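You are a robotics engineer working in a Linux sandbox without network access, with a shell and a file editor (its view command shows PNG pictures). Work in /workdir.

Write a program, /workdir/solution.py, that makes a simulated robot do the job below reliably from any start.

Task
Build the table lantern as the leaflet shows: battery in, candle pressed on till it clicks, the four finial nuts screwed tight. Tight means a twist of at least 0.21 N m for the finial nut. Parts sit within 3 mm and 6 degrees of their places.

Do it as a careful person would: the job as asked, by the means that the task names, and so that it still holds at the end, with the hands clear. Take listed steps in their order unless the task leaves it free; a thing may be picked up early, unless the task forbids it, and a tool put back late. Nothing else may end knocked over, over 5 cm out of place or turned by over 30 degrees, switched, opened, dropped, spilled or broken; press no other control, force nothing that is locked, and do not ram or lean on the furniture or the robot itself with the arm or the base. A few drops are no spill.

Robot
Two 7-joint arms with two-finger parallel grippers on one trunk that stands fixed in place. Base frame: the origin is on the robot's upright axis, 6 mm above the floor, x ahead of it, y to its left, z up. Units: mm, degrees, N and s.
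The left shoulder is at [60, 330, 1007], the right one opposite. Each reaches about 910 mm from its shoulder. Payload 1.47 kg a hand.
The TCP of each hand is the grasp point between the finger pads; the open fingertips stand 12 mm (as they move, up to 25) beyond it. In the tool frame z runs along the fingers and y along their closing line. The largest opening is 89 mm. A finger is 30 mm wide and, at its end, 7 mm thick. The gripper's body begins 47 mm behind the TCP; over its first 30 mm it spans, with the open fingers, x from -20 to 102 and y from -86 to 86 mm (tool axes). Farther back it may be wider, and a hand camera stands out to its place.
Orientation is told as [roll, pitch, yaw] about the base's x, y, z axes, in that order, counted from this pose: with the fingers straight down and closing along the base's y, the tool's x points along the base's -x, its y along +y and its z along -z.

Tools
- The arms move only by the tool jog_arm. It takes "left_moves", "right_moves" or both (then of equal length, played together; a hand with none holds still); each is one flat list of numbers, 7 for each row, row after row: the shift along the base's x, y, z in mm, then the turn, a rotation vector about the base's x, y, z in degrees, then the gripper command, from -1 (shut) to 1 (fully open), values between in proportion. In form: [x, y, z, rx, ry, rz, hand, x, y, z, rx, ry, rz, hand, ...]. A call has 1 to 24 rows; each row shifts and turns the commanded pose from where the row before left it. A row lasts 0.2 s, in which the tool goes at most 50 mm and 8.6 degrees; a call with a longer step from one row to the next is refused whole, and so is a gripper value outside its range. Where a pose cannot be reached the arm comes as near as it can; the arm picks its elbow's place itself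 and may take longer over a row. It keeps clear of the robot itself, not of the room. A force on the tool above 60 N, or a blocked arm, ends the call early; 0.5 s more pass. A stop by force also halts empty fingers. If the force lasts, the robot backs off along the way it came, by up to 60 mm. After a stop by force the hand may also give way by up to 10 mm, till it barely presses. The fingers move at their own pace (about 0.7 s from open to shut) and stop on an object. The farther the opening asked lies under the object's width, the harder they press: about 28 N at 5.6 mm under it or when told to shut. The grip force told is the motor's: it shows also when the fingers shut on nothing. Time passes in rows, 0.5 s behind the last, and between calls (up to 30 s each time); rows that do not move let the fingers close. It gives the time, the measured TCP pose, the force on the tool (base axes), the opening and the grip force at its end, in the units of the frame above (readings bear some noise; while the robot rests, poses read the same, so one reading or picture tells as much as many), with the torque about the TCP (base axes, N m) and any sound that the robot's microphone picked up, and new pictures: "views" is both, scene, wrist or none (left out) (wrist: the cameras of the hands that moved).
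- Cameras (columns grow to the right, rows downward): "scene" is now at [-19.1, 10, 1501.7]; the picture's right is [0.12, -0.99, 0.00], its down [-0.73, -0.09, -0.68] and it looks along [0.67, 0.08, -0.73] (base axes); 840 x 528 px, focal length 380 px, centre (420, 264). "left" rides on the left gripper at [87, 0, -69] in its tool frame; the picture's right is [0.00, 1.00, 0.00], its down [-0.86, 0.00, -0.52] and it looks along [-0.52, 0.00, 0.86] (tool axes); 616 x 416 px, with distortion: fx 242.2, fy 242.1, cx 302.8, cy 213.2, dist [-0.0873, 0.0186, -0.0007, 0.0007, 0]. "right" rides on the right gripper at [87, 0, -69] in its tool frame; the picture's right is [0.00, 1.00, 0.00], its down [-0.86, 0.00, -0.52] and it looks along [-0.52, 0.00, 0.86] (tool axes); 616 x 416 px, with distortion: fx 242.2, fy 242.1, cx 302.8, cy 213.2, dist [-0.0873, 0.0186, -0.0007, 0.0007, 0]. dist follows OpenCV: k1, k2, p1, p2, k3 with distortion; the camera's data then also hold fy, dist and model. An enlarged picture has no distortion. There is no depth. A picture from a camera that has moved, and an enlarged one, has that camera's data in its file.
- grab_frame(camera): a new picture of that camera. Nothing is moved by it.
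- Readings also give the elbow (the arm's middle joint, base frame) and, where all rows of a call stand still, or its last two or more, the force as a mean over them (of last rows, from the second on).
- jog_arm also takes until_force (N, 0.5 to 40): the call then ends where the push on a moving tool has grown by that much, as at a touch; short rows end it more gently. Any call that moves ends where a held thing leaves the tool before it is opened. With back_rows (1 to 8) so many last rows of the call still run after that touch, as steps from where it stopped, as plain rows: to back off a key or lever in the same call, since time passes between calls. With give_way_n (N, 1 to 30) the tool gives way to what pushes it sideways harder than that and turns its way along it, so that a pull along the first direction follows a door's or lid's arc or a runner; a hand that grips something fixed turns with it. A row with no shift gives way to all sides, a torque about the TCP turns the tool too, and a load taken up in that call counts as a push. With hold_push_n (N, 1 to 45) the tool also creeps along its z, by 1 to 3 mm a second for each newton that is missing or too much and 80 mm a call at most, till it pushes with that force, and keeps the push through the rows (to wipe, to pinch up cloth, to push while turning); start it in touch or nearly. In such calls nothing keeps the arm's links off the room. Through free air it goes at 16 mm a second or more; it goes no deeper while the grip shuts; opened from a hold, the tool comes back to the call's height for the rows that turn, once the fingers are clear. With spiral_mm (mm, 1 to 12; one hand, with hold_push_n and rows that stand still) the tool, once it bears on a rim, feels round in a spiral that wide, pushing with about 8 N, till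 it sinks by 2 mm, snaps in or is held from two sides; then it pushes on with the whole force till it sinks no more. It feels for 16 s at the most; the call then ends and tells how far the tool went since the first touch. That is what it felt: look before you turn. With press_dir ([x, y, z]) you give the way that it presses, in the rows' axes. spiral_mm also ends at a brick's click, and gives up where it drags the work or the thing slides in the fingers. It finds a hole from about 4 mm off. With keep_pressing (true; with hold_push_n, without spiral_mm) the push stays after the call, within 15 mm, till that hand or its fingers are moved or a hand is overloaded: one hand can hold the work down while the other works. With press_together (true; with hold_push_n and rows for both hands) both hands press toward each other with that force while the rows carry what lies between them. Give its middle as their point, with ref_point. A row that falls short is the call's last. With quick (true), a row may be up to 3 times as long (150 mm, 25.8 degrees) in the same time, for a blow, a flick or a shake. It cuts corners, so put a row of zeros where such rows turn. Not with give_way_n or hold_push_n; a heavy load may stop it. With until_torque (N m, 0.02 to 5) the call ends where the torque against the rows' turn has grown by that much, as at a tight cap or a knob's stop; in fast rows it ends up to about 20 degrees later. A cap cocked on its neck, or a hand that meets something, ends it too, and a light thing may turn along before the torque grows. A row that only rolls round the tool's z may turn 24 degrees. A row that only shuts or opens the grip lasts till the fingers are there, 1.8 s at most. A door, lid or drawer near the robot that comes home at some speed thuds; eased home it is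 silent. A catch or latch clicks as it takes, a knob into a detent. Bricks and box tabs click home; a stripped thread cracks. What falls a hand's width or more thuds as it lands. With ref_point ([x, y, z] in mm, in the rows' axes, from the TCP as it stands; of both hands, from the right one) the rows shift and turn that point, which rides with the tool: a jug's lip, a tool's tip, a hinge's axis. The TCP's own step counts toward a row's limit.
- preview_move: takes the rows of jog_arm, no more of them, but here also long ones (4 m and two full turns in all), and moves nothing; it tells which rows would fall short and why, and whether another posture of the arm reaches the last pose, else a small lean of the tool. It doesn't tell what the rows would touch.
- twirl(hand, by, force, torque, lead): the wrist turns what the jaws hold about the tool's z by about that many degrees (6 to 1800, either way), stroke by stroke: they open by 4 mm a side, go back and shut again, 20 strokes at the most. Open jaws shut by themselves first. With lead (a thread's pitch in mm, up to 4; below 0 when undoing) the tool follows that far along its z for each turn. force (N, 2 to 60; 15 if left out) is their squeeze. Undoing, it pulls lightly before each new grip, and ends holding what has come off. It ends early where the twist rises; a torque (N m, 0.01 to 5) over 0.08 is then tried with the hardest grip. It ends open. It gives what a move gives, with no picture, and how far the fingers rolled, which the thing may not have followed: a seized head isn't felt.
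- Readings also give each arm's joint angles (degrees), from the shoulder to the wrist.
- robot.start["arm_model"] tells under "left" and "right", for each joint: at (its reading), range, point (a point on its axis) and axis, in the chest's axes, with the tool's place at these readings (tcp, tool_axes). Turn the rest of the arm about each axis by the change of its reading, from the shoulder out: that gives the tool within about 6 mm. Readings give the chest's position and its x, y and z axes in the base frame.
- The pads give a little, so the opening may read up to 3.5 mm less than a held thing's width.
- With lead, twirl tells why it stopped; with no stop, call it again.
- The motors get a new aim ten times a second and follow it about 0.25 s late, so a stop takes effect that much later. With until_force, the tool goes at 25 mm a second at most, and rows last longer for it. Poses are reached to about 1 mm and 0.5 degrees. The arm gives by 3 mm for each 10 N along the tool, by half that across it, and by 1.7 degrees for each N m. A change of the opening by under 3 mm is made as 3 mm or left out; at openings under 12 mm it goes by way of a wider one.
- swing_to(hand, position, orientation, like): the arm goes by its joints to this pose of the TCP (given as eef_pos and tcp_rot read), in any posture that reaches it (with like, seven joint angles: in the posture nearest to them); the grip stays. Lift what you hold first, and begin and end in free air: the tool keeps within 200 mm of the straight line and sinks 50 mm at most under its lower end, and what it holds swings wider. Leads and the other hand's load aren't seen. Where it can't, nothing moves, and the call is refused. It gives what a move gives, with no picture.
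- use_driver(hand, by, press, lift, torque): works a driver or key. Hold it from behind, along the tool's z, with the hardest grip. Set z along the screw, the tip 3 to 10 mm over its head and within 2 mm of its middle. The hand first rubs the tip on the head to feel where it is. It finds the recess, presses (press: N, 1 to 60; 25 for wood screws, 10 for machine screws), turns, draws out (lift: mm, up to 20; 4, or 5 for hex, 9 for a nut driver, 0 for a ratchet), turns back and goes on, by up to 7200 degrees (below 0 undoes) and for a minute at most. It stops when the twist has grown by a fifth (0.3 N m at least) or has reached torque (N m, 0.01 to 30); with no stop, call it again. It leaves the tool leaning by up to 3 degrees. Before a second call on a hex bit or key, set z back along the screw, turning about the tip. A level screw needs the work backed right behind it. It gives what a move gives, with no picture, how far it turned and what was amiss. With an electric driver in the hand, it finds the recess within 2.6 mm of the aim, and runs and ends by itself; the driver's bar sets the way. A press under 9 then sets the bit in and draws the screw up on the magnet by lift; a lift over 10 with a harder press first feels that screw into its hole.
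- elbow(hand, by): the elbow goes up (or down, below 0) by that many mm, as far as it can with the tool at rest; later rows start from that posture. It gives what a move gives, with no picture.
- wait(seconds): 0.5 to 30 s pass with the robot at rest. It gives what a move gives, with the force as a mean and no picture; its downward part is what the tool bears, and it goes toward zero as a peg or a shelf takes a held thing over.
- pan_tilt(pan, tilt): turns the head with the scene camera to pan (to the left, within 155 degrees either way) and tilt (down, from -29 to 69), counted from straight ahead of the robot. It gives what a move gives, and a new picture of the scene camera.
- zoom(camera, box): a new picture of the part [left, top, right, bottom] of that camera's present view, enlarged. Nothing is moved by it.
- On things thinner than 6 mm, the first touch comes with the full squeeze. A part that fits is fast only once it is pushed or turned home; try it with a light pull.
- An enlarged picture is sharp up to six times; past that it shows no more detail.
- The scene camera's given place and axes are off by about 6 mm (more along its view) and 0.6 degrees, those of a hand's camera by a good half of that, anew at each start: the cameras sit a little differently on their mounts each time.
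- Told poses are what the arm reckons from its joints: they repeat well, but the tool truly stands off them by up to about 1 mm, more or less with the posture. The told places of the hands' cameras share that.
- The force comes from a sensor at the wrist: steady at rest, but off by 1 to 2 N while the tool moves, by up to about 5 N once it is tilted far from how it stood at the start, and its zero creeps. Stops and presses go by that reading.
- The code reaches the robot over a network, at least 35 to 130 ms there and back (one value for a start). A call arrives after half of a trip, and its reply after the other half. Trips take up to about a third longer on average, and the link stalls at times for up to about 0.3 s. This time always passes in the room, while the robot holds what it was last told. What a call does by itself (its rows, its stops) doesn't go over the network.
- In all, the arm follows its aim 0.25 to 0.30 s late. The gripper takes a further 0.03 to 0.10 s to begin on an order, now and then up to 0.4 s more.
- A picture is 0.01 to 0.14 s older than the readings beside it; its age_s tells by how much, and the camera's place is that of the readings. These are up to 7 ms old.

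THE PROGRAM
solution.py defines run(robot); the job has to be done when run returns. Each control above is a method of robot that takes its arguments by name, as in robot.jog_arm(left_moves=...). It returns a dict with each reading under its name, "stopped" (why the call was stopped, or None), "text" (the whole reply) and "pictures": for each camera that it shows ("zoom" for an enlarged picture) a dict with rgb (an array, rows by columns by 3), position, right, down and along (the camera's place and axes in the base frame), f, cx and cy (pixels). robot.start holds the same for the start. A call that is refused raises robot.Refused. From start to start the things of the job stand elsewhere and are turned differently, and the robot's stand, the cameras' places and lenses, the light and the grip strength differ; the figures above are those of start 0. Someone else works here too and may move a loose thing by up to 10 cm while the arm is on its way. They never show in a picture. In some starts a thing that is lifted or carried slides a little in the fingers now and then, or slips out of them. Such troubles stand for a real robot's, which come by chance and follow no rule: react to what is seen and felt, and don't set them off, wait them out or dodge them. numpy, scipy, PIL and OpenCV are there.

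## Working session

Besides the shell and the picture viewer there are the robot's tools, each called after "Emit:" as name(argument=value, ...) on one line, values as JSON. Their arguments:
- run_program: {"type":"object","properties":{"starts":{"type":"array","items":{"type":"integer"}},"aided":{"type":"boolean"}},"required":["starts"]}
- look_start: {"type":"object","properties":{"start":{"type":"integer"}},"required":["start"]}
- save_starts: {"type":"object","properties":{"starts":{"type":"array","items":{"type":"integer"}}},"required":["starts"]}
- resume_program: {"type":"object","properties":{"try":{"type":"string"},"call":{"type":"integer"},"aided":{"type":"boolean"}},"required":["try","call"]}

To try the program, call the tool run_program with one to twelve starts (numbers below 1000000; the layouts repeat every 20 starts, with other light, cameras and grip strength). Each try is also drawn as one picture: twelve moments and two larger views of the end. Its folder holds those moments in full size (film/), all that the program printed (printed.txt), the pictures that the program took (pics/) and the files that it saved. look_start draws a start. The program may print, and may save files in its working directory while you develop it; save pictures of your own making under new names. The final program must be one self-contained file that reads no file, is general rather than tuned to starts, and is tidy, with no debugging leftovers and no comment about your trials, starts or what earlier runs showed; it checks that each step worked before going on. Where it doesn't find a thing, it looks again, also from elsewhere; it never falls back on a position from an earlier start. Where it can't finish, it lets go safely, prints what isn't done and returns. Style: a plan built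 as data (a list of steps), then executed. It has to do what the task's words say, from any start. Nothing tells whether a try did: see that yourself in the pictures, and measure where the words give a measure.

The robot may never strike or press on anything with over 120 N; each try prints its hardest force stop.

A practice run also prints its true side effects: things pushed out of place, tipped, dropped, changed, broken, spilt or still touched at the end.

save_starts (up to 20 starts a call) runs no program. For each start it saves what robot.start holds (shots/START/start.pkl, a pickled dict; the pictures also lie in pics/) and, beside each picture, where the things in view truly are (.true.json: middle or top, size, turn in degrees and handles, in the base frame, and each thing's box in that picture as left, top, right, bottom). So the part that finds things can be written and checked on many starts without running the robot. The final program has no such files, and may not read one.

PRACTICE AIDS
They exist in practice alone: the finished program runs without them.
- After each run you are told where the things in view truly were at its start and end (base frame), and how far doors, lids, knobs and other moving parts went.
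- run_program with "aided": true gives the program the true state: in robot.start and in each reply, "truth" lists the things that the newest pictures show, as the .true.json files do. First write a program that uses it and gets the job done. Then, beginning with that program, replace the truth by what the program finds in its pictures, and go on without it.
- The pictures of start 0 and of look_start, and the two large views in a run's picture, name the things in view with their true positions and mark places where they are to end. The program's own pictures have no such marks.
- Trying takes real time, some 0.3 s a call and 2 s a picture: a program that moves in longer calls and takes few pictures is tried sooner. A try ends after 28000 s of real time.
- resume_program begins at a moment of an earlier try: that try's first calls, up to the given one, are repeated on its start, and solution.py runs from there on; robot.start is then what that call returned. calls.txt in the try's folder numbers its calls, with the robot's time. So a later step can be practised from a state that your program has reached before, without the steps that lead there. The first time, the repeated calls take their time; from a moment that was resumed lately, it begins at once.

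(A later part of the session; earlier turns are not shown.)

```bash
cd /workdir; ls; ls dev dev/src; wc -l dev/src/*; cat dev/src/00_head.py dev/src/10_geometry.py dev/src/20_kit.py
```

```text
dev
pics
runs
shots
solution.py
start0
dev:
build.py
c.py
e1.py
e2.py
e3.py
explib.py
grip_draw.py
kin.py
lg.sh
lib.py
m_base.py
m_parts.py
m_parts2.py
m_rack.py
mont.py
o_plan.py
o_survey.py
replay.py
res.sh
src
t_dev.py
t_survey.py
util.py

dev/src:
00_head.py
10_geometry.py
20_kit.py
30_vision.py
40_robot.py
50_job.py
60_take.py
70_seat.py
90_plan.py
   18 dev/src/00_head.py
  226 dev/src/10_geometry.py
  110 dev/src/20_kit.py
  235 dev/src/30_vision.py
  228 dev/src/40_robot.py
  218 dev/src/50_job.py
  162 dev/src/60_take.py
  101 dev/src/70_seat.py
   46 dev/src/90_plan.py
 1344 total
"""Builds the table lantern of the leaflet.

Every part is found by fitting its shape to the edges in the cameras' pictures. The job is a list of
steps (PLAN); each step is checked by sight and touch before the next one begins.
"""
import itertools
from dataclasses import dataclass
from functools import cached_property, lru_cache

import cv2
import numpy as np
from numpy.linalg import inv, norm
from scipy.spatial import cKDTree
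from scipy.spatial.transform import Rotation

CORNERS = [(1, 1), (1, -1), (-1, -1), (-1, 1)]


# ---------------------------------------------------------------- poses (4 x 4, mm and degrees)

UP = np.array([0.0, 0.0, 1.0])
DOWN = np.diag([1.0, -1.0, -1.0, 1.0])


def shift(x=0.0, y=0.0, z=0.0):
    pose = np.eye(4)
    pose[:3, 3] = x, y, z
    return pose


def turn(x=0.0, y=0.0, z=0.0):
    pose = np.eye(4)
    pose[:3, :3] = Rotation.from_rotvec([x, y, z], degrees=True).as_matrix()
    return pose


def from_vector(vector):
    return shift(*vector[:3]) @ turn(*vector[3:])


def to_vector(pose):
    return np.r_[pose[:3, 3], Rotation.from_matrix(pose[:3, :3]).as_rotvec(degrees=True)]


def upright(x, y, z, yaw=0.0):
    return shift(x, y, z) @ turn(z=yaw)


def carry(pose, points):
    return np.asarray(points, float) @ pose[:3, :3].T + pose[:3, 3]


def yaw_of(pose):
    return np.degrees(np.arctan2(pose[1, 0], pose[0, 0]))


def tilt_of(pose):
    return np.degrees(np.arccos(np.clip(pose[2, 2], -1, 1)))


def wrap(angle, period=360.0):
    return (angle + period / 2) % period - period / 2


def step_between(start, end):
    """The shift and the rotation vector, in the base's axes, that lead from one pose to another."""
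    rotation = Rotation.from_matrix(end[:3, :3] @ start[:3, :3].T)
    return np.r_[end[:3, 3] - start[:3, 3], rotation.as_rotvec(degrees=True)]


def stepped(pose, step):
    moved = turn(*step[3:]) @ pose
    moved[:3, 3] = pose[:3, 3] + step[:3]
    return moved


class Unknown:
    """A pose under estimation, with a prior of six standard deviations along its own axes."""

    def __init__(self, pose=None, spread=(0,) * 6):
        self.pose = np.eye(4) if pose is None else pose.copy()
        self.prior = self.pose.copy()
        self.spread = np.array(spread, float)

    def expect(self, spread, pose=None):
        Unknown.__init__(self, self.pose if pose is None else pose, spread)
        return self


# ---------------------------------------------------------------- shapes: edges to look for, solids that hide them

class Shape:
    def __init__(self, pitch=3.0):
        self.pitch = pitch
        self.edges = np.zeros((0, 7))
        self.cones, self.boxes, self.drums = [], [], []

    def _add(self, points, tangents, weight):
        self.edges = np.r_[self.edges, np.c_[points, tangents, np.full(len(points), weight)]]
        return self

    def _along(self, a, b):
        length = np.linalg.norm(b - a)
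        count = max(2, round(length / self.pitch))
        margin = min(0.25, 1.0 / length)
        shares = margin + (1 - 2 * margin) * (np.arange(count) + 0.5) / count
        return a + shares[:, None] * (b - a), np.tile((b - a) / length, (count, 1))

    def line(self, a, b, weight=1.0):
        return self._add(*self._along(np.array(a, float), np.array(b, float)), weight)

    def loop(self, corners, weight=1.0):
        for a, b in zip(corners, corners[1:] + corners[:1]):
            self.line(a, b, weight)
        return self

    def rectangle(self, length, width, z, x=0.0, y=0.0, weight=1.0):
        return self.loop([(x + i * length / 2, y + j * width / 2, z) for i, j in CORNERS], weight)

    def ring(self, radius, z, x=0.0, y=0.0, weight=1.0):
        count = max(14, round(2 * np.pi * radius / self.pitch))
        angles = 2 * np.pi * np.arange(count) / count
        cos, sin = np.cos(angles), np.sin(angles)
        return self._add(np.c_[x + radius * cos, y + radius * sin, np.full(count, z)], np.c_[-sin, cos, 0 * cos], weight)

    def solid(self, low, high):
        self.boxes.append((np.array(low, float), np.array(high, float)))
        return self

    def block(self, length, width, bottom, top, x=0.0, y=0.0, foot=0.5):
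        self.rectangle(length, width, top, x, y).rectangle(length, width, bottom, x, y, foot)
        for i, j in CORNERS:
            self.line((x + i * length / 2, y + j * width / 2, bottom), (x + i * length / 2, y + j * width / 2, top))
        return self.solid((x - length / 2, y - width / 2, bottom), (x + length / 2, y + width / 2, top))

    def lathe(self, profile, x=0.0, y=0.0):
        """A turned body from (radius, height, weight of the edge there) rows, bottom to top."""
        for radius, z, weight in profile:
            if weight:
                self.ring(radius, z, x, y, weight)
        for (r0, z0, _), (r1, z1, _) in zip(profile, profile[1:]):
            if z1 > z0:
                self.cones.append((x, y, r0, z0, r1, z1))
                shares = np.linspace(0, 1, 2 if r0 == r1 else 4)
                for s, t in zip(shares, shares[1:]):
                    self.drums.append((x, y, r0 + (r1 - r0) * (s if r1 > r0 else t), z0 + (z1 - z0) * s, z0 + (z1 - z0) * t))
        return self

    def include(self, other, pose=np.eye(4)):
        """Adds another shape, upright and turned by quarter turns only."""
        edges = np.c_[carry(pose, other.edges[:, :3]), other.edges[:, 3:6] @ pose[:3, :3].T, other.edges[:, 6]]
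        self.edges = np.r_[self.edges, edges]
        for box in other.boxes:
            self.solid(carry(pose, box).min(0), carry(pose, box).max(0))
        rise = pose[2, 3]
        self.cones += [(*carry(pose, (x, y, 0))[:2], r0, z0 + rise, r1, z1 + rise) for x, y, r0, z0, r1, z1 in other.cones]
        self.drums += [(*carry(pose, (x, y, 0))[:2], r, z0 + rise, z1 + rise) for x, y, r, z0, z1 in other.drums]
        return self

    def outline(self, eye):
        """Rows of point, tangent and weight: the fixed edges, and the round sides' outlines as seen from eye."""
        rows = [self.edges]
        for x, y, r0, z0, r1, z1 in self.cones:
            cosine = (r0 + (r1 - r0) / (z1 - z0) * (eye[2] - z0)) / max(np.hypot(eye[0] - x, eye[1] - y), 1e-6)
            if abs(cosine) < 0.95 and z1 - z0 > 2.5:
                for side in (-1, 1):
                    angle = np.arctan2(eye[1] - y, eye[0] - x) + side * np.arccos(cosine)
                    out = np.array([np.cos(angle), np.sin(angle), 0.0])
                    points, tangents = self._along(r0 * out + (x, y, z0), r1 * out + (x, y, z1))
                    rows.append(np.c_[points, tangents, np.ones(len(points))])
        return np.concatenate(rows)

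    def hides(self, points, eye, grow):
        """Which of the points are hidden from eye by the solids, each made larger by grow."""
        rays = eye - points
        rays[np.abs(rays) < 1e-9] = 1e-9
        hidden = np.zeros(len(points), bool)
        if self.boxes:
            boxes = np.array(self.boxes)[..., None]
            enter, leave = 0, 1
            for axis in range(3):
                a, b = ((boxes[:, end, axis] + more - points[:, axis]) / rays[:, axis] for end, more in ((0, -grow), (1, grow)))
                enter, leave = np.maximum(enter, np.minimum(a, b)), np.minimum(leave, np.maximum(a, b))
            hidden |= (enter < leave).any(0)
        if self.drums:
            x, y, radius, bottom, top = np.array(self.drums).T[..., None]
            x, y, flat = points[:, 0] - x, points[:, 1] - y, (rays[:, :2] ** 2).sum(1)
            middle = -(x * rays[:, 0] + y * rays[:, 1]) / flat
            half = np.sqrt(np.maximum(middle ** 2 - (x ** 2 + y ** 2 - (radius + grow) ** 2) / flat, 0))
            a, b = (bottom - grow - points[:, 2]) / rays[:, 2], (top + grow - points[:, 2]) / rays[:, 2]
            enter = np.maximum(np.maximum(np.minimum(a, b), middle - half), 0)
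            hidden |= (enter < np.minimum(np.minimum(np.maximum(a, b), middle + half), 1)).any(0)
        return hidden

    def gaps(self, points):
        """Each point's distance from the solids."""
        gaps = np.full(len(points), np.inf)
        for low, high in self.boxes:
            gaps = np.minimum(gaps, np.linalg.norm(np.maximum(np.maximum(low - points, points - high), 0), axis=1))
        for x, y, radius, bottom, top in self.drums:
            across = np.maximum(np.hypot(points[:, 0] - x, points[:, 1] - y) - radius, 0)
            gaps = np.minimum(gaps, np.hypot(across, np.maximum(np.maximum(bottom - points[:, 2], points[:, 2] - top), 0)))
        return gaps

    @cached_property
    def skin(self):
        """Points on the edges and the round sides, for telling how near two shapes come."""
        sides = [self.outline(1e4 * way)[len(self.edges):] for way in np.eye(3)[:2]]
        return np.concatenate([self.edges, *sides])[:, :3]

    @cached_property
    def corners(self):
        return np.array(list(itertools.product(*zip(self.skin.min(0), self.skin.max(0)))))


class Body(Unknown):
    """A shape at a pose in the base frame."""

    def __init__(self, shape, pose=None, spread=(0,) * 6):
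        super().__init__(pose, spread)
        self.shape = shape

    @property
    def place(self):
        return self.pose[:3, 3]

    @property
    def corners(self):
        return carry(self.pose, self.shape.corners)

    def gap(self, others, enough=30.0):
        """The distance to the nearest of the other bodies, if it is less than enough."""
        gap = enough
        for other in others:
            for a, b in ((self, other), (other, self)):
                points = carry(inv(b.pose) @ a.pose, a.shape.skin)
                near = ((points > b.shape.corners[0] - gap) & (points < b.shape.corners[-1] + gap)).all(1)
                if near.any():
                    gap = min(gap, b.shape.gaps(points[near]).min())
        return gap

    def hides(self, points, eye, grow):
        back = inv(self.pose)
        return self.shape.hides(carry(back, points), carry(back, eye), grow)
# ---------------------------------------------------------------- the kit

ROD = 52.0          # the rods stand this far from the base's middle lines
PLATE = 10.0        # thickness of the tray and of the rack


def base_shape():
    shape = Shape(4).block(149, 149, 4, 25.7).rectangle(146.6, 146.6, 30).solid((-73.3, -73.3, 0), (73.3, 73.3, 30))
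    shape.include(Shape(2).lathe([(18.5, 30, 0.5), (18.5, 36.5, 1)]).ring(15.5, 36.5))
    for i, j in CORNERS:
        shape.rectangle(23.1, 23.1, 30, i * ROD, j * ROD, 0.5)
        shape.lathe([(3, 30, 0), (3, 187, 0), (2, 188, 0.5)], i * ROD, j * ROD)
    return shape


def post_shape():
    shape = Shape(3).rectangle(7.2, 7.2, 140).solid((-4.3, -4.3, 0), (4.3, 4.3, 140))
    for i, j in CORNERS:
        shape.block(7.6, 7.6, 0, 140, i * 7.15, j * 7.15, foot=1)
    shape.edges[np.abs(shape.edges[:, 5]) > 0.5, 6] = 0.25
    return shape


def board_shape(height):
    shape = Shape(3).block(91, 5, 0, height, foot=1)
    shape.edges[np.abs(shape.edges[:, 4]) > 0.5, 6] = 3
    return shape


def frame_shape():
    shape = Shape(3).block(136, 136, 0, 10).ring(34.5, 10)
    for i, j in CORNERS:
        shape.ring(3.8, 10, i * ROD, j * ROD)
    return shape


def rack_shape():
    shape = Shape(5).block(218, 249, 0, PLATE)
    for x, side in itertools.product(SLOTS, (-1, 1)):
        shape.include(Shape(12).block(6, 226, PLATE, PLATE + 10, x + 6.25 * side, foot=0))
    return shape


@dataclass(eq=False)
class Kind:
    """A kind of part. Heights count from its underside; a board's x runs along its length."""
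    name: str
    shape: Shape
    fold: int           # how many turns about its upright axis leave it as it was (0: it is round)
    store: str          # "tray" or "rack"
    homes: list         # where the kit keeps it in that store
    seats: list         # where it belongs on the base
    entry: float        # height over the seat at which it meets what guides it
    width: float        # between the pads
    gape: float         # opening with which the fingers come and go
    tips: float         # height of the fingertips that hold it
    shoulder: float     # height up to which the pads bear on it
    leans: tuple        # leans of the tool with which it may be seated
    grips: tuple = ((0, 0),)
    fall: float = 0     # how far it may slide down by itself where the hand cannot follow
    hand: str = "left"


SLOTS = (-75, -25, 25, 75)
RODS = [(ROD, -ROD), (ROD, ROD), (-ROD, -ROD), (-ROD, ROD)]
SIDES = [(ROD, 0, 90), (0, ROD, 0), (0, -ROD, 0), (-ROD, 0, 90)]

BASE = base_shape()
TRAY = Shape(5).block(277, 299, 0, PLATE)
RACK = rack_shape()
BATTERY = Kind("battery", Shape(2).lathe([(15, 0, 0.7), (15, 20, 1)]).ring(5, 21), 0,
               "tray", [shift(117.4, 14.5, PLATE)], [shift(z=30)],
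               entry=6.5, width=30, gape=42, tips=8, shoulder=20, leans=(0, 3))
CANDLE = Kind("candle", Shape(2).lathe([(22.5, 0, 0.7), (22.5, 55, 1)]).lathe([(1.5, 55, 0), (5, 64.5, 0), (0.6, 79, 0)]), 0,
              "tray", [shift(52.4, 14.5, PLATE)], [shift(z=30)],
              entry=6.5, width=45, gape=58, tips=26, shoulder=55, leans=(0, 3))
POST = Kind("post", post_shape(), 4,
            "tray", [shift(x, y, PLATE) for x in (-104.1, -39.1) for y in (-95, -30)], [shift(x, y, 26) for x, y in RODS],
            entry=162, width=22, gape=38, tips=110, shoulder=140, leans=(0, 5, 10, 15, 20, 25))
SKIRT = Kind("skirt board", board_shape(36), 2,
             "rack", [upright(x, 62, PLATE, 90) for x in SLOTS], [upright(x, y, 30, yaw) for x, y, yaw in SIDES],
             entry=136, width=5, gape=20, tips=20, shoulder=36, leans=(0, 4, 8), grips=((12, 0),), fall=40, hand="right")
PANEL = Kind("lattice panel", board_shape(99), 2,
             "rack", [upright(x, -62, PLATE, 90) for x in SLOTS], [upright(x, y, 66, yaw) for x, y, yaw in SIDES],
             entry=100, width=5, gape=20, tips=78, shoulder=99, leans=(0, 5, 10, 15, 20, 25), hand="right")
FRAME = Kind("top frame", frame_shape(), 4,
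             "tray", [shift(-57.6, 78, PLATE + 8)], [shift(z=166)],
             entry=22, width=37.4, gape=52, tips=-4, shoulder=10, leans=(0, 5), grips=((0, 49.3), (0, -49.3)))
NUT = Kind("finial nut", Shape(1.5).lathe([(11.5, 0, 0.7), (11.5, 15, 1), (6, 18.5, 0), (7.5, 22, 1), (2, 28, 1)]), 0,
           "tray", [shift(x, y, PLATE) for x in (41.4, 101.4) for y in (-116, -56)], [shift(x, y, 176) for x, y in RODS],
           entry=12, width=23, gape=36, tips=3, shoulder=15, leans=(0,))
ROOF = Kind("roof", Shape(3).lathe([(33.5, 0, 0), (33.5, 8, 0), (45, 8, 0.7), (45, 10.5, 1), (8, 28, 0), (11, 28, 0.6), (11, 44, 1)]), 0,
            "tray", [shift(92.4, 102, PLATE)], [shift(z=168)],
            entry=8, width=22, gape=38, tips=29.5, shoulder=44, leans=(0, 4, 8, 12))
KINDS = [BATTERY, CANDLE, POST, SKIRT, PANEL, FRAME, NUT, ROOF]


def stocked(store, shape):
    """The tray or the rack with all its parts at home, as one shape."""
    whole = Shape().include(shape)
    for kind in KINDS:
        for home in kind.homes if kind.store == store else []:
            whole.include(kind.shape, home)
    return whole


class Part(Body):
    def __init__(self, kind, pose):
        super().__init__(kind.shape, pose)
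        self.kind = kind
```

```bash
cd /workdir; cat dev/src/30_vision.py dev/src/40_robot.py
```

```text
# ---------------------------------------------------------------- seeing: edge search and edge fit

SHAPE_ERROR = 0.15


class View:
    """An enlarged (undistorted) picture. Its true pose is told pose, then mount error, then the arm's sag."""

    def __init__(self, picture, mount, screens=()):
        self.told = camera_pose(picture)
        self.mount, self.sag, self.screens = mount, Unknown(), list(screens)
        self.focal = picture["f"]
        self.centre = np.array([picture["cx"], picture["cy"]]) - 0.5
        self.rgb = np.asarray(picture["rgb"], np.float32)
        self.size = np.array(self.rgb.shape[1::-1])
        self.tones = np.log(self.rgb + 30)
        smooth = cv2.GaussianBlur(self.tones, (0, 0), 1.0)
        self.grain = max(0.0025, float(np.median(norm(smooth[:, 2:] - smooth[:, :-2], axis=2))) / 2)
        self._maps = {}

    @property
    def pose(self):
        return self.told @ self.mount.pose @ self.sag.pose

    def pixels(self, points):
        seen = carry(inv(self.pose), points)
        return self.centre + self.focal * seen[..., :2] / np.maximum(seen[..., 2:], 1.0)

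    def scale(self, point):
        """Pixels for each mm at this point."""
        return self.focal / max(carry(inv(self.pose), point)[2], 30.0)

    def inside(self, pixels, margin=3):
        return ((pixels > margin) & (pixels < self.size - 1 - margin)).all(-1)

    def normals(self, points, tangents):
        along = self.pixels(points + 0.1 * tangents) - self.pixels(points)
        return along[:, ::-1] * (1, -1) / np.maximum(norm(along, axis=1, keepdims=True), 1e-9)

    def facing(self, body, most=3000, framed=False):
        """At most so many of the body's edge rows, in its own frame, that it does not hide itself."""
        eye = carry(inv(body.pose), self.pose[:3, 3])
        rows = body.shape.outline(eye)
        rows = rows[rows[:, 6] > 0]
        if framed:
            rows = rows[self.inside(self.pixels(carry(body.pose, rows[:, :3])))]
        rows = rows[::1 + len(rows) // most]
        return rows[~body.shape.hides(rows[:, :3], eye, -0.25)]

    def unhidden(self, body, rows, others):
        points, eye = carry(body.pose, rows[:, :3]), self.pose[:3, 3]
        hidden = np.zeros(len(rows), bool)
        for other in others:
            if other is not body:
                hidden |= other.hides(points, eye, -0.25)
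        for screen in self.screens:
            hidden |= screen.hides(points, eye, 0.0)
        return rows[~hidden]

    def visible(self, body, others=()):
        """The body's edge rows that are in the picture and that nothing known hides."""
        return self.unhidden(body, self.facing(body, framed=True), others)

    def edges_near(self, points, tangents, reach):
        """Along each point's normal: the normal, and the places and strengths of the four strongest edges."""
        centres, normals = self.pixels(points), self.normals(points, tangents)
        offsets = np.arange(-np.ceil(reach) - 3, np.ceil(reach) + 3.1, 0.5, dtype=np.float32)
        profile = 0
        for side in (-2.4, -1.2, 0, 1.2, 2.4):
            spots = (centres + side * normals[:, ::-1] * (1, -1))[:, None] + offsets[:, None] * normals[:, None]
            profile = profile + cv2.remap(self.rgb, spots.astype(np.float32), None, cv2.INTER_LINEAR,
                                          borderMode=cv2.BORDER_REPLICATE) / 5
        profile = cv2.GaussianBlur(profile, (9, 1), 1.5)
        level = (profile[:, 2:] + profile[:, :-2]) / 2 + 30
        slope = norm(profile[:, 2:] - profile[:, :-2], axis=2)
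        before, here, after = slope[:, :-2], slope[:, 1:-1], slope[:, 2:]
        contrast = np.where((here > before) & (here >= after), here / level.mean(2)[:, 1:-1], 0)
        places = offsets[2:-2] + 0.25 * (before - after) / np.minimum(before - 2 * here + after, -1e-9)
        best = np.argsort(-contrast, axis=1)[:, :4]
        contrast, places = np.take_along_axis(contrast, best, 1), np.take_along_axis(places, best, 1)
        strength = contrast ** 2 / (contrast ** 2 + (4 * self.grain) ** 2)
        strength *= np.sqrt(contrast / np.maximum(contrast[:, :1], 1e-9))
        return normals, (normals * centres).sum(1, keepdims=True) + places, strength

    def edge_maps(self, slack):
        """For twelve directions of the normal: how clear an edge lies within slack pixels."""
        slack = int(np.clip(round(slack), 1, 12))
        if slack not in self._maps:
            smooth = cv2.GaussianBlur(self.tones, (0, 0), 1.0)
            across, down = (cv2.Sobel(smooth, -1, *order, scale=1 / 8) for order in ((1, 0), (0, 1)))
            xx, xy, yy = (cv2.GaussianBlur((a * b).sum(2), (0, 0), 1.0)
                          for a, b in ((across, across), (across, down), (down, down)))
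            energy = xx + yy + (4 * self.grain) ** 2
            disc = cv2.getStructuringElement(cv2.MORPH_ELLIPSE, (2 * slack - 1,) * 2)
            maps = []
            for angle in np.arange(12) * np.pi / 6:
                match = np.maximum(((xx - yy) * np.cos(angle) + 2 * xy * np.sin(angle)) / energy, 0) ** 3
                maps.append(cv2.GaussianBlur(cv2.dilate(match.astype(np.float32), disc), (0, 0), 0.5 * slack))
            self._maps[slack] = np.array(maps)
        return self._maps[slack]

    def colour(self, points):
        """The median colour at those of the points that are in the picture, or None."""
        pixels = self.pixels(points)
        pixels = np.round(pixels[self.inside(pixels, 0)]).astype(int)
        return np.median(self.rgb[pixels[:, 1], pixels[:, 0]], 0) if len(pixels) else None


def camera_pose(picture):
    pose = shift(*picture["position"])
    pose[:3, :3] = Rotation.from_matrix(np.c_[picture["right"], picture["down"], picture["along"]]).as_matrix()
    return pose


def search(view, shape, poses, reach, pitch, others=(), keep=4):
    """The best matches, as (score, pose), among the given poses shifted level by up to reach (x and y)."""
    reach = np.broadcast_to(reach, 2)
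    counts = np.ceil(reach / (12 * pitch)).astype(int)
    half = reach / counts
    grids = [np.arange(-round(h / pitch), round(h / pitch) + 1) * pitch for h in half]
    shifts = np.array([(x, y, 0) for x in grids[0] for y in grids[1]])
    tiles = [(2 * np.array(cell) + 1) * half - reach for cell in np.ndindex(*counts)]
    maps = view.edge_maps(0.7 * pitch * view.scale(poses[0][:3, 3]))
    matches = []
    for pose, tile in itertools.product(poses, tiles):
        body = Body(shape, shift(*tile) @ pose)
        if not view.inside(view.pixels(body.corners.mean(0)), -half.max() * view.scale(body.place) - 60):
            continue
        whole = view.facing(body, most=400)
        rows = view.unhidden(body, whole, others)
        if len(rows) < 8:
            continue
        full = max(rows[:, 6].sum(), 0.5 * whole[:, 6].sum()) / rows[:, 6].sum()
        points = carry(body.pose, rows[:, :3])
        normals = view.normals(points, rows[:, 3:6] @ body.pose[:3, :3].T)
        bins = np.round(np.arctan2(normals[:, 1], normals[:, 0]) * 12 / np.pi).astype(int) % 12
        pixels = view.pixels(points + shifts[:, None])
        framed = view.inside(pixels, 0)
        columns, lines = np.moveaxis(np.round(pixels * framed[..., None]).astype(int), -1, 0)
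        scores = np.where(framed, maps[bins, lines, columns], 0.25) @ rows[:, 6] / rows[:, 6].sum() / full
        for index in np.argsort(-scores)[:6]:
            matches.append((scores[index], shift(*shifts[index]) @ body.pose))
    best = []
    for score, pose in sorted(matches, key=lambda match: -match[0]):
        apart = (norm(carry(pose, shape.corners) - carry(other, shape.corners), axis=1).max() for _, other in best)
        if all(distance > 3 * pitch for distance in apart):
            best.append((score, pose))
            if len(best) == keep:
                break
    return best


def lever(points):
    """How points move for each mm and degree of a small step of their frame."""
    moves = np.zeros((len(points), 3, 6))
    moves[:, :, :3] = np.eye(3)
    moves[:, :, 3:] = np.radians(np.cross(np.eye(3), points[:, None]).transpose(0, 2, 1))
    return moves


def fit(views, bodies, others=(), slack=3.0, cameras=()):
    """Adjusts the bodies, the views' sags and the given cameras' mounts till the bodies' edges lie on the pictures'."""
    unknowns = {id(u): u for u in [*bodies, *(c.mount for c in cameras), *(v.sag for v in views)] if u.spread.any()}
    slots = {key: slice(6 * i, 6 * i + 6) for i, key in enumerate(unknowns)}
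    spread = np.maximum(np.concatenate([u.spread for u in unknowns.values()]), 1e-5)
    for share in (1, 0.55, 0.3, 0.15, 0.08, 0):
        sightings = []
        for view, body in itertools.product(views, bodies):
            rows = view.visible(body, [*bodies, *others])
            if len(rows) >= 4:
                points = carry(body.pose, rows[:, :3])
                blur = max(0.8, share * slack * view.scale(points.mean(0)))
                found = view.edges_near(points, rows[:, 3:6] @ body.pose[:3, :3].T, min(2.5 * blur, 40))
                sightings.append((view, body, rows, blur, *found))
        for _ in range(4):
            matrix = np.diag(spread ** -2)
            vector = -np.concatenate([to_vector(inv(u.prior) @ u.pose) for u in unknowns.values()]) / spread ** 2
            for view, body, rows, blur, normals, places, strength in sightings:
                relative = inv(view.pose) @ body.pose
                seen = carry(relative, rows[:, :3])
                flat = seen[:, :2] / seen[:, 2:]
                misses = places - (normals * (view.centre + view.focal * flat)).sum(1, keepdims=True)
                likely = strength * np.exp(-0.5 * (misses / blur) ** 2)
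                likely /= likely.sum(1, keepdims=True) + 0.15
                miss = (likely * misses).sum(1) / np.maximum(likely.sum(1), 1e-9)
                variance = (0.5 * blur) ** 2 + (SHAPE_ERROR * view.focal / seen[:, 2]) ** 2
                weight = rows[:, 6] * likely.sum(1) / (1 + len(rows) / 30) / variance
                pull = view.focal / seen[:, 2:] * np.c_[normals, -(normals * flat).sum(1)]
                jacobian = np.zeros((len(rows), len(spread)))
                of_camera = -np.einsum("ni,nij->nj", pull, lever(seen))
                of_body = np.einsum("ni,nij->nj", pull @ relative[:3, :3], lever(rows[:, :3]))
                for unknown, block in ((body, of_body), (view.mount, of_camera), (view.sag, of_camera)):
                    if id(unknown) in slots:
                        jacobian[:, slots[id(unknown)]] = block
                matrix += jacobian.T @ (weight[:, None] * jacobian)
                vector += jacobian.T @ (weight * miss)
            change = np.linalg.solve(matrix, vector)
            for key, unknown in unknowns.items():
                unknown.pose = unknown.pose @ from_vector(change[slots[key]])


def support(views, body, others=(), least=0.25):
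    """The share of the body's visible edges that the pictures confirm; low where under least of it is in view."""
    confirmed, expected, whole = 0.0, 0.0, 0.0
    for view in views:
        rows = view.visible(body, others)
        whole = max(whole, view.facing(body)[:, 6].sum())
        if len(rows) >= 4:
            points = carry(body.pose, rows[:, :3])
            leeway = max(1.0, 0.35 * view.scale(points.mean(0)))
            normals, places, strength = view.edges_near(points, rows[:, 3:6] @ body.pose[:3, :3].T, 2 * leeway)
            misses = places - (normals * view.pixels(points)).sum(1, keepdims=True)
            confirmed += rows[:, 6] @ (strength * np.exp(-0.5 * (misses / leeway) ** 2)).max(1)
            expected += rows[:, 6].sum()
    return confirmed / max(expected, least * whole, 1e-9)


def track(views, body, others, reach, swing, spread, rises=(0,)):
    """Looks for the body within reach mm and swing degrees of its pose and moves it to the best match.

    Returns the support for that match."""
    pitch = float(np.clip(reach / 8, 1, 3))
    step = np.degrees(1.5 * pitch / norm(body.shape.corners[-1, :2] - body.shape.corners[0, :2]) * 2)
    angles = np.linspace(-swing, swing, 1 + 2 * int(np.ceil(swing / step)))
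    poses = [shift(z=rise) @ body.pose @ turn(z=angle) for angle in angles for rise in rises]
    others = [other for other in others if other is not body]
    trials = []
    matches = search(views[0], body.shape, poses, reach, pitch, others, keep=2)
    for score, pose in matches:
        if score > 0.8 * matches[0][0]:
            trial = Body(body.shape, pose, spread)
            fit(views, [trial], others, slack=1.5 * pitch)
            trials.append((support(views, trial, others), trial.pose))
    share, body.pose = max(trials, key=lambda trial: trial[0], default=(0.0, body.pose))
    return share
# ---------------------------------------------------------------- the robot: hands and cameras

MARGIN = 8.0        # mm of stretch that an arm always keeps in hand
ROLL_LIMIT = 155.0
OPEN = 89.0


class Setback(Exception):
    """Something did not work; the step may be tried again."""


class Link:
    """The robot's controls, keeping the newest readings."""

    def __init__(self, robot):
        self.robot, self.reading = robot, dict(robot.start)

    def __call__(self, control, **arguments):
        try:
            reply = getattr(self.robot, control)(**arguments)
        except self.robot.Refused as refusal:
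            raise Setback(f"{control} was refused: {refusal}") from refusal
        self.reading.update(reply)
        return reply


def fingertips(opening):
    """How far the fingertips stand beyond the TCP."""
    return np.sqrt(55 ** 2 - (opening / 2 - 8.6) ** 2) - 30


@lru_cache
def hand_shape(opening, with_camera=True):
    shape, tip, half = Shape(5), fingertips(opening), opening / 2
    for side in (-1, 1):
        shape.block(32, 7, tip - 9, tip, 0, side * (half + 3.5)).block(32, 13.5, tip - 41, tip - 9, 0, side * (half + 6.75))
        shape.block(28, 24, -47, tip - 39, 0, side * (half + 14)).block(28, 30, -70, -35, 0, side * (40 + 0.36 * opening))
    shape.block(50, 104, -90, -47).block(63, 104, -125, -90).block(76, 104, -160, -125).block(26, 28, -122, -84, -43)
    shape.lathe([(50, -300, 1), (50, -160, 1)])
    if with_camera:
        shape.block(34, 28, -100, -67, 94).block(30, 16, -116, -90, 70).block(30, 16, -133, -107, 45)
    return shape


def pointing(yaw, lean=0.0):
    """The tool pointing down with its camera toward yaw, the fingers leaning that way by lean."""
    return turn(z=yaw) @ turn(y=-lean) @ DOWN


def heading(vector):
    return np.degrees(np.arctan2(vector[1], vector[0]))


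class Hand:
    def __init__(self, link, side):
        self.link, self.side = link, side
        model = link.reading["arm_model"][side]
        joints, axis = np.array(model["point"]), np.array(model["tool_axes"][2])
        self.shoulder = joints[0] + link.reading["chest position"]
        self.length = norm(joints[3] - joints[0]) + norm(joints[5] - joints[3])
        self.wrist_back = (model["tcp"] - joints[5]) @ axis
        self.wrist_aside = norm(np.cross(model["tcp"] - joints[5], axis))
        outside = np.sign(self.shoulder[1])
        self.parking = shift(*self.shoulder + (330, outside * 170, 90)) @ pointing(outside * 27)
        self.asked = OPEN
        self.load, self.hold = None, None

    @property
    def pose(self):
        pose = shift(*self.link.reading[self.side + "_eef_pos"])
        pose[:3, :3] = Rotation.from_euler("xyz", self.link.reading[self.side + "_tcp_rot"], degrees=True).as_matrix()
        return pose @ turn(y=180)

    @property
    def opening(self):
        return self.link.reading[self.side + "_grip_width"]

    @property
    def force(self):
        return np.array(self.link.reading[self.side + "_contact_force"])

    def body(self, pose=None, opening=None, with_camera=True):
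        shape = hand_shape(int(round(self.opening if opening is None else opening)), with_camera)
        return Body(shape, self.pose if pose is None else pose)

    def outward(self, place):
        return heading(np.asarray(place)[:2] - self.shoulder[:2])

    def _wrist(self, pose):
        return (pose[:3, 3] - self.shoulder) @ pose[:3, :3] - (0, 0, self.wrist_back)

    def slack(self, pose):
        """How much farther the arm could stretch at this pose."""
        wrist = self._wrist(pose)
        return self.length - np.hypot(wrist[2], norm(wrist[:2]) - self.wrist_aside)

    def roll(self, pose):
        """About the last joint's angle: 0 where the camera stands on the side away from the shoulder."""
        return heading(self._wrist(pose))

    def reaches(self, pose, margin=MARGIN):
        return self.slack(pose) >= margin and abs(self.roll(pose)) <= ROLL_LIMIT

    def eased(self, pose, pivot):
        """The pose, leaning outward about pivot (tool frame) as far as the arm needs to reach it."""
        point = carry(pose, pivot)
        axis = carry(turn(z=self.outward(point)), (0, -1, 0))
        for _ in range(60):
            if self.slack(pose) >= MARGIN - 1:
                break
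            pose = shift(*point) @ turn(*axis) @ shift(*-point) @ pose
        return pose

    def jog(self, steps, **options):
        """Plays the steps as rows; returns the last reply."""
        grip = 2 * self.asked / OPEN - 1
        for first in range(0, len(steps), 24):
            rows = [float(value) for step in steps[first:first + 24] for value in (*step, grip)]
            reply = self.link("jog_arm", **{self.side + "_moves": rows}, **options)
            if self.load is not None:
                self.load.pose = self.pose @ self.hold
            if reply["stopped"]:
                break
        return reply

    def follow(self, poses, pace=45.0, **options):
        """Goes through the poses, by at most pace mm a row; returns why it was stopped, or None."""
        steps = []
        for start, end in zip([self.pose, *poses], poses):
            step = step_between(start, end)
            count = max(1, int(np.ceil(max(norm(step[:3]) / pace, norm(step[3:]) / 8.4))))
            steps += [step / count] * count
        return self.jog(steps, **options)["stopped"]

    def move(self, offset, pace=45.0, **options):
        return self.follow([shift(*offset) @ self.pose], pace, **options)

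    def settle(self, goal, point=(0, 0, 0), tolerance=0.3):
        """Nudges the tool till point (tool frame) stands where the goal puts it.

        The joints move in steps of about a millimetre at the tool, so tiny tilts are tried to land between them."""
        self.jog([np.zeros(6)])
        for attempt in range(8):
            miss = carry(goal, point) - carry(self.pose, point)
            if norm(miss[:2]) < tolerance * (1 + attempt / 12) and abs(miss[2]) < 0.9:
                break
            tilt = carry(turn(z=137 * attempt), (0.12, 0, 0)) * (attempt > 1)
            self.jog([np.r_[0.6 * miss, tilt], np.zeros(6)])

    def grip(self, opening):
        if opening != self.asked:
            self.asked = opening
            self.jog([np.zeros(6)])

    def course(self, goal):
        """Poses on the straight way to the goal, rolling the way round that the wrist allows."""
        ends = []
        for pose in (self.pose, goal):
            axis = np.cross(-UP, pose[:3, 2])
            lean = axis / max(norm(axis), 1e-9) * tilt_of(pose @ DOWN)
            roll = wrap(yaw_of(turn(*-lean) @ pose) - self.outward(pose[:3, 3]))
            ends.append(np.r_[pose[:3, 3], lean, roll])
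        span = ends[1] - ends[0]
        count = int(np.ceil(max(norm(span[:3]) / 40, (norm(span[3:6]) + abs(span[6])) / 7.5, 1)))
        return [shift(*row[:3]) @ turn(*row[3:6]) @ pointing(row[6] + self.outward(row[:3]))
                for row in np.linspace(*ends, count + 1)]

    def travel(self, goal, things, headroom=18.0):
        """Goes up, across and down to the goal, clear of the things, with what it holds."""
        course = self.course(goal)
        tops = [carry(thing.pose, thing.shape.skin[::3]) for thing in things if thing is not self.load]
        tops = np.concatenate(tops + [np.zeros((1, 3))])
        moving = self.body().shape.skin[::4]
        pivot = np.zeros(3)
        if self.load is not None:
            moving, pivot = np.r_[moving, carry(self.hold, self.load.shape.skin[::3])], self.hold[:3, 3]
        floor = cKDTree(tops[:, :2])
        height = -np.inf
        for pose in course:
            points = carry(pose, moving)
            pairs = cKDTree(points[:, :2]).sparse_distance_matrix(floor, 30, output_type="ndarray")
            if len(pairs):
                height = max(height, pose[2, 3] + (tops[pairs["j"], 2] - points[pairs["i"], 2]).max() + headroom)
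        raised = [shift(z=max(0, height - pose[2, 3])) @ pose for pose in course]
        way = [*stretch(course[0], raised[0]), *raised[1:], *stretch(raised[-1], goal)]
        stopped = self.follow([self.eased(pose, pivot) for pose in way[:-1]] + [goal])
        if stopped:
            raise Setback(f"the {self.side} hand was stopped on its way: {stopped}")

    def park(self):
        """Swings to the side, out of the head camera's way."""
        angles = Rotation.from_matrix((self.parking @ turn(y=180))[:3, :3]).as_euler("xyz", degrees=True)
        self.link("swing_to", hand=self.side, position=self.parking[:3, 3].tolist(), orientation=angles.tolist(),
                  like=[-27, -15, 0, 110, 0, 85, 0])


def stretch(start, end, pace=40.0):
    """Poses on the straight way after start, up to end; none where the two are the same."""
    step = step_between(start, end)
    count = int(np.ceil(norm(step[:3]) / pace - 1e-6))
    return [stepped(start, step * (index + 1) / count) for index in range(count)]


class Camera:
    def __init__(self, link, name, hand=None):
        self.link, self.name, self.hand = link, name, hand
        self.mount = Unknown(spread=(3, 3, 3, 0.35, 0.35, 0.35) if hand else (5, 5, 8, 0.6, 0.6, 0.6))
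        self.note(link.reading["pictures"][name])

    def note(self, picture):
        self.focal, self.centre = picture["f"], np.array([picture["cx"], picture["cy"]])
        self.size = np.array(np.shape(picture["rgb"])[1::-1])
        self.bend = picture.get("dist", (0, 0))[:2]
        self.seat = inv(self.hand.pose) @ camera_pose(picture) if self.hand else camera_pose(picture)

    def view(self, points, screens, margin=8.0):
        """An enlarged picture of the points, with margin mm around them."""
        pose = (self.hand.pose @ self.seat if self.hand else self.seat) @ self.mount.pose
        seen = carry(inv(pose), points)
        depth = np.maximum(seen[:, 2:], 30)
        flat = np.clip(np.r_[seen[:, :2] - margin, seen[:, :2] + margin] / np.r_[depth, depth], -1.3, 1.3)
        square = (flat ** 2).sum(1, keepdims=True)
        pixels = self.centre + self.focal * flat * (1 + self.bend[0] * square + self.bend[1] * square ** 2)
        pixels = np.clip(pixels, 0, self.size)
        half = self.size / 2 * np.clip((np.ptp(pixels, axis=0) / self.size).max(), 1 / 6, 0.9)
        middle = np.clip((pixels.min(0) + pixels.max(0)) / 2, half, self.size - half)
        reply = self.link("zoom", camera=self.name, box=np.r_[middle - half, middle + half].tolist())
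        return View(reply["pictures"]["zoom"], self.mount, screens)
```

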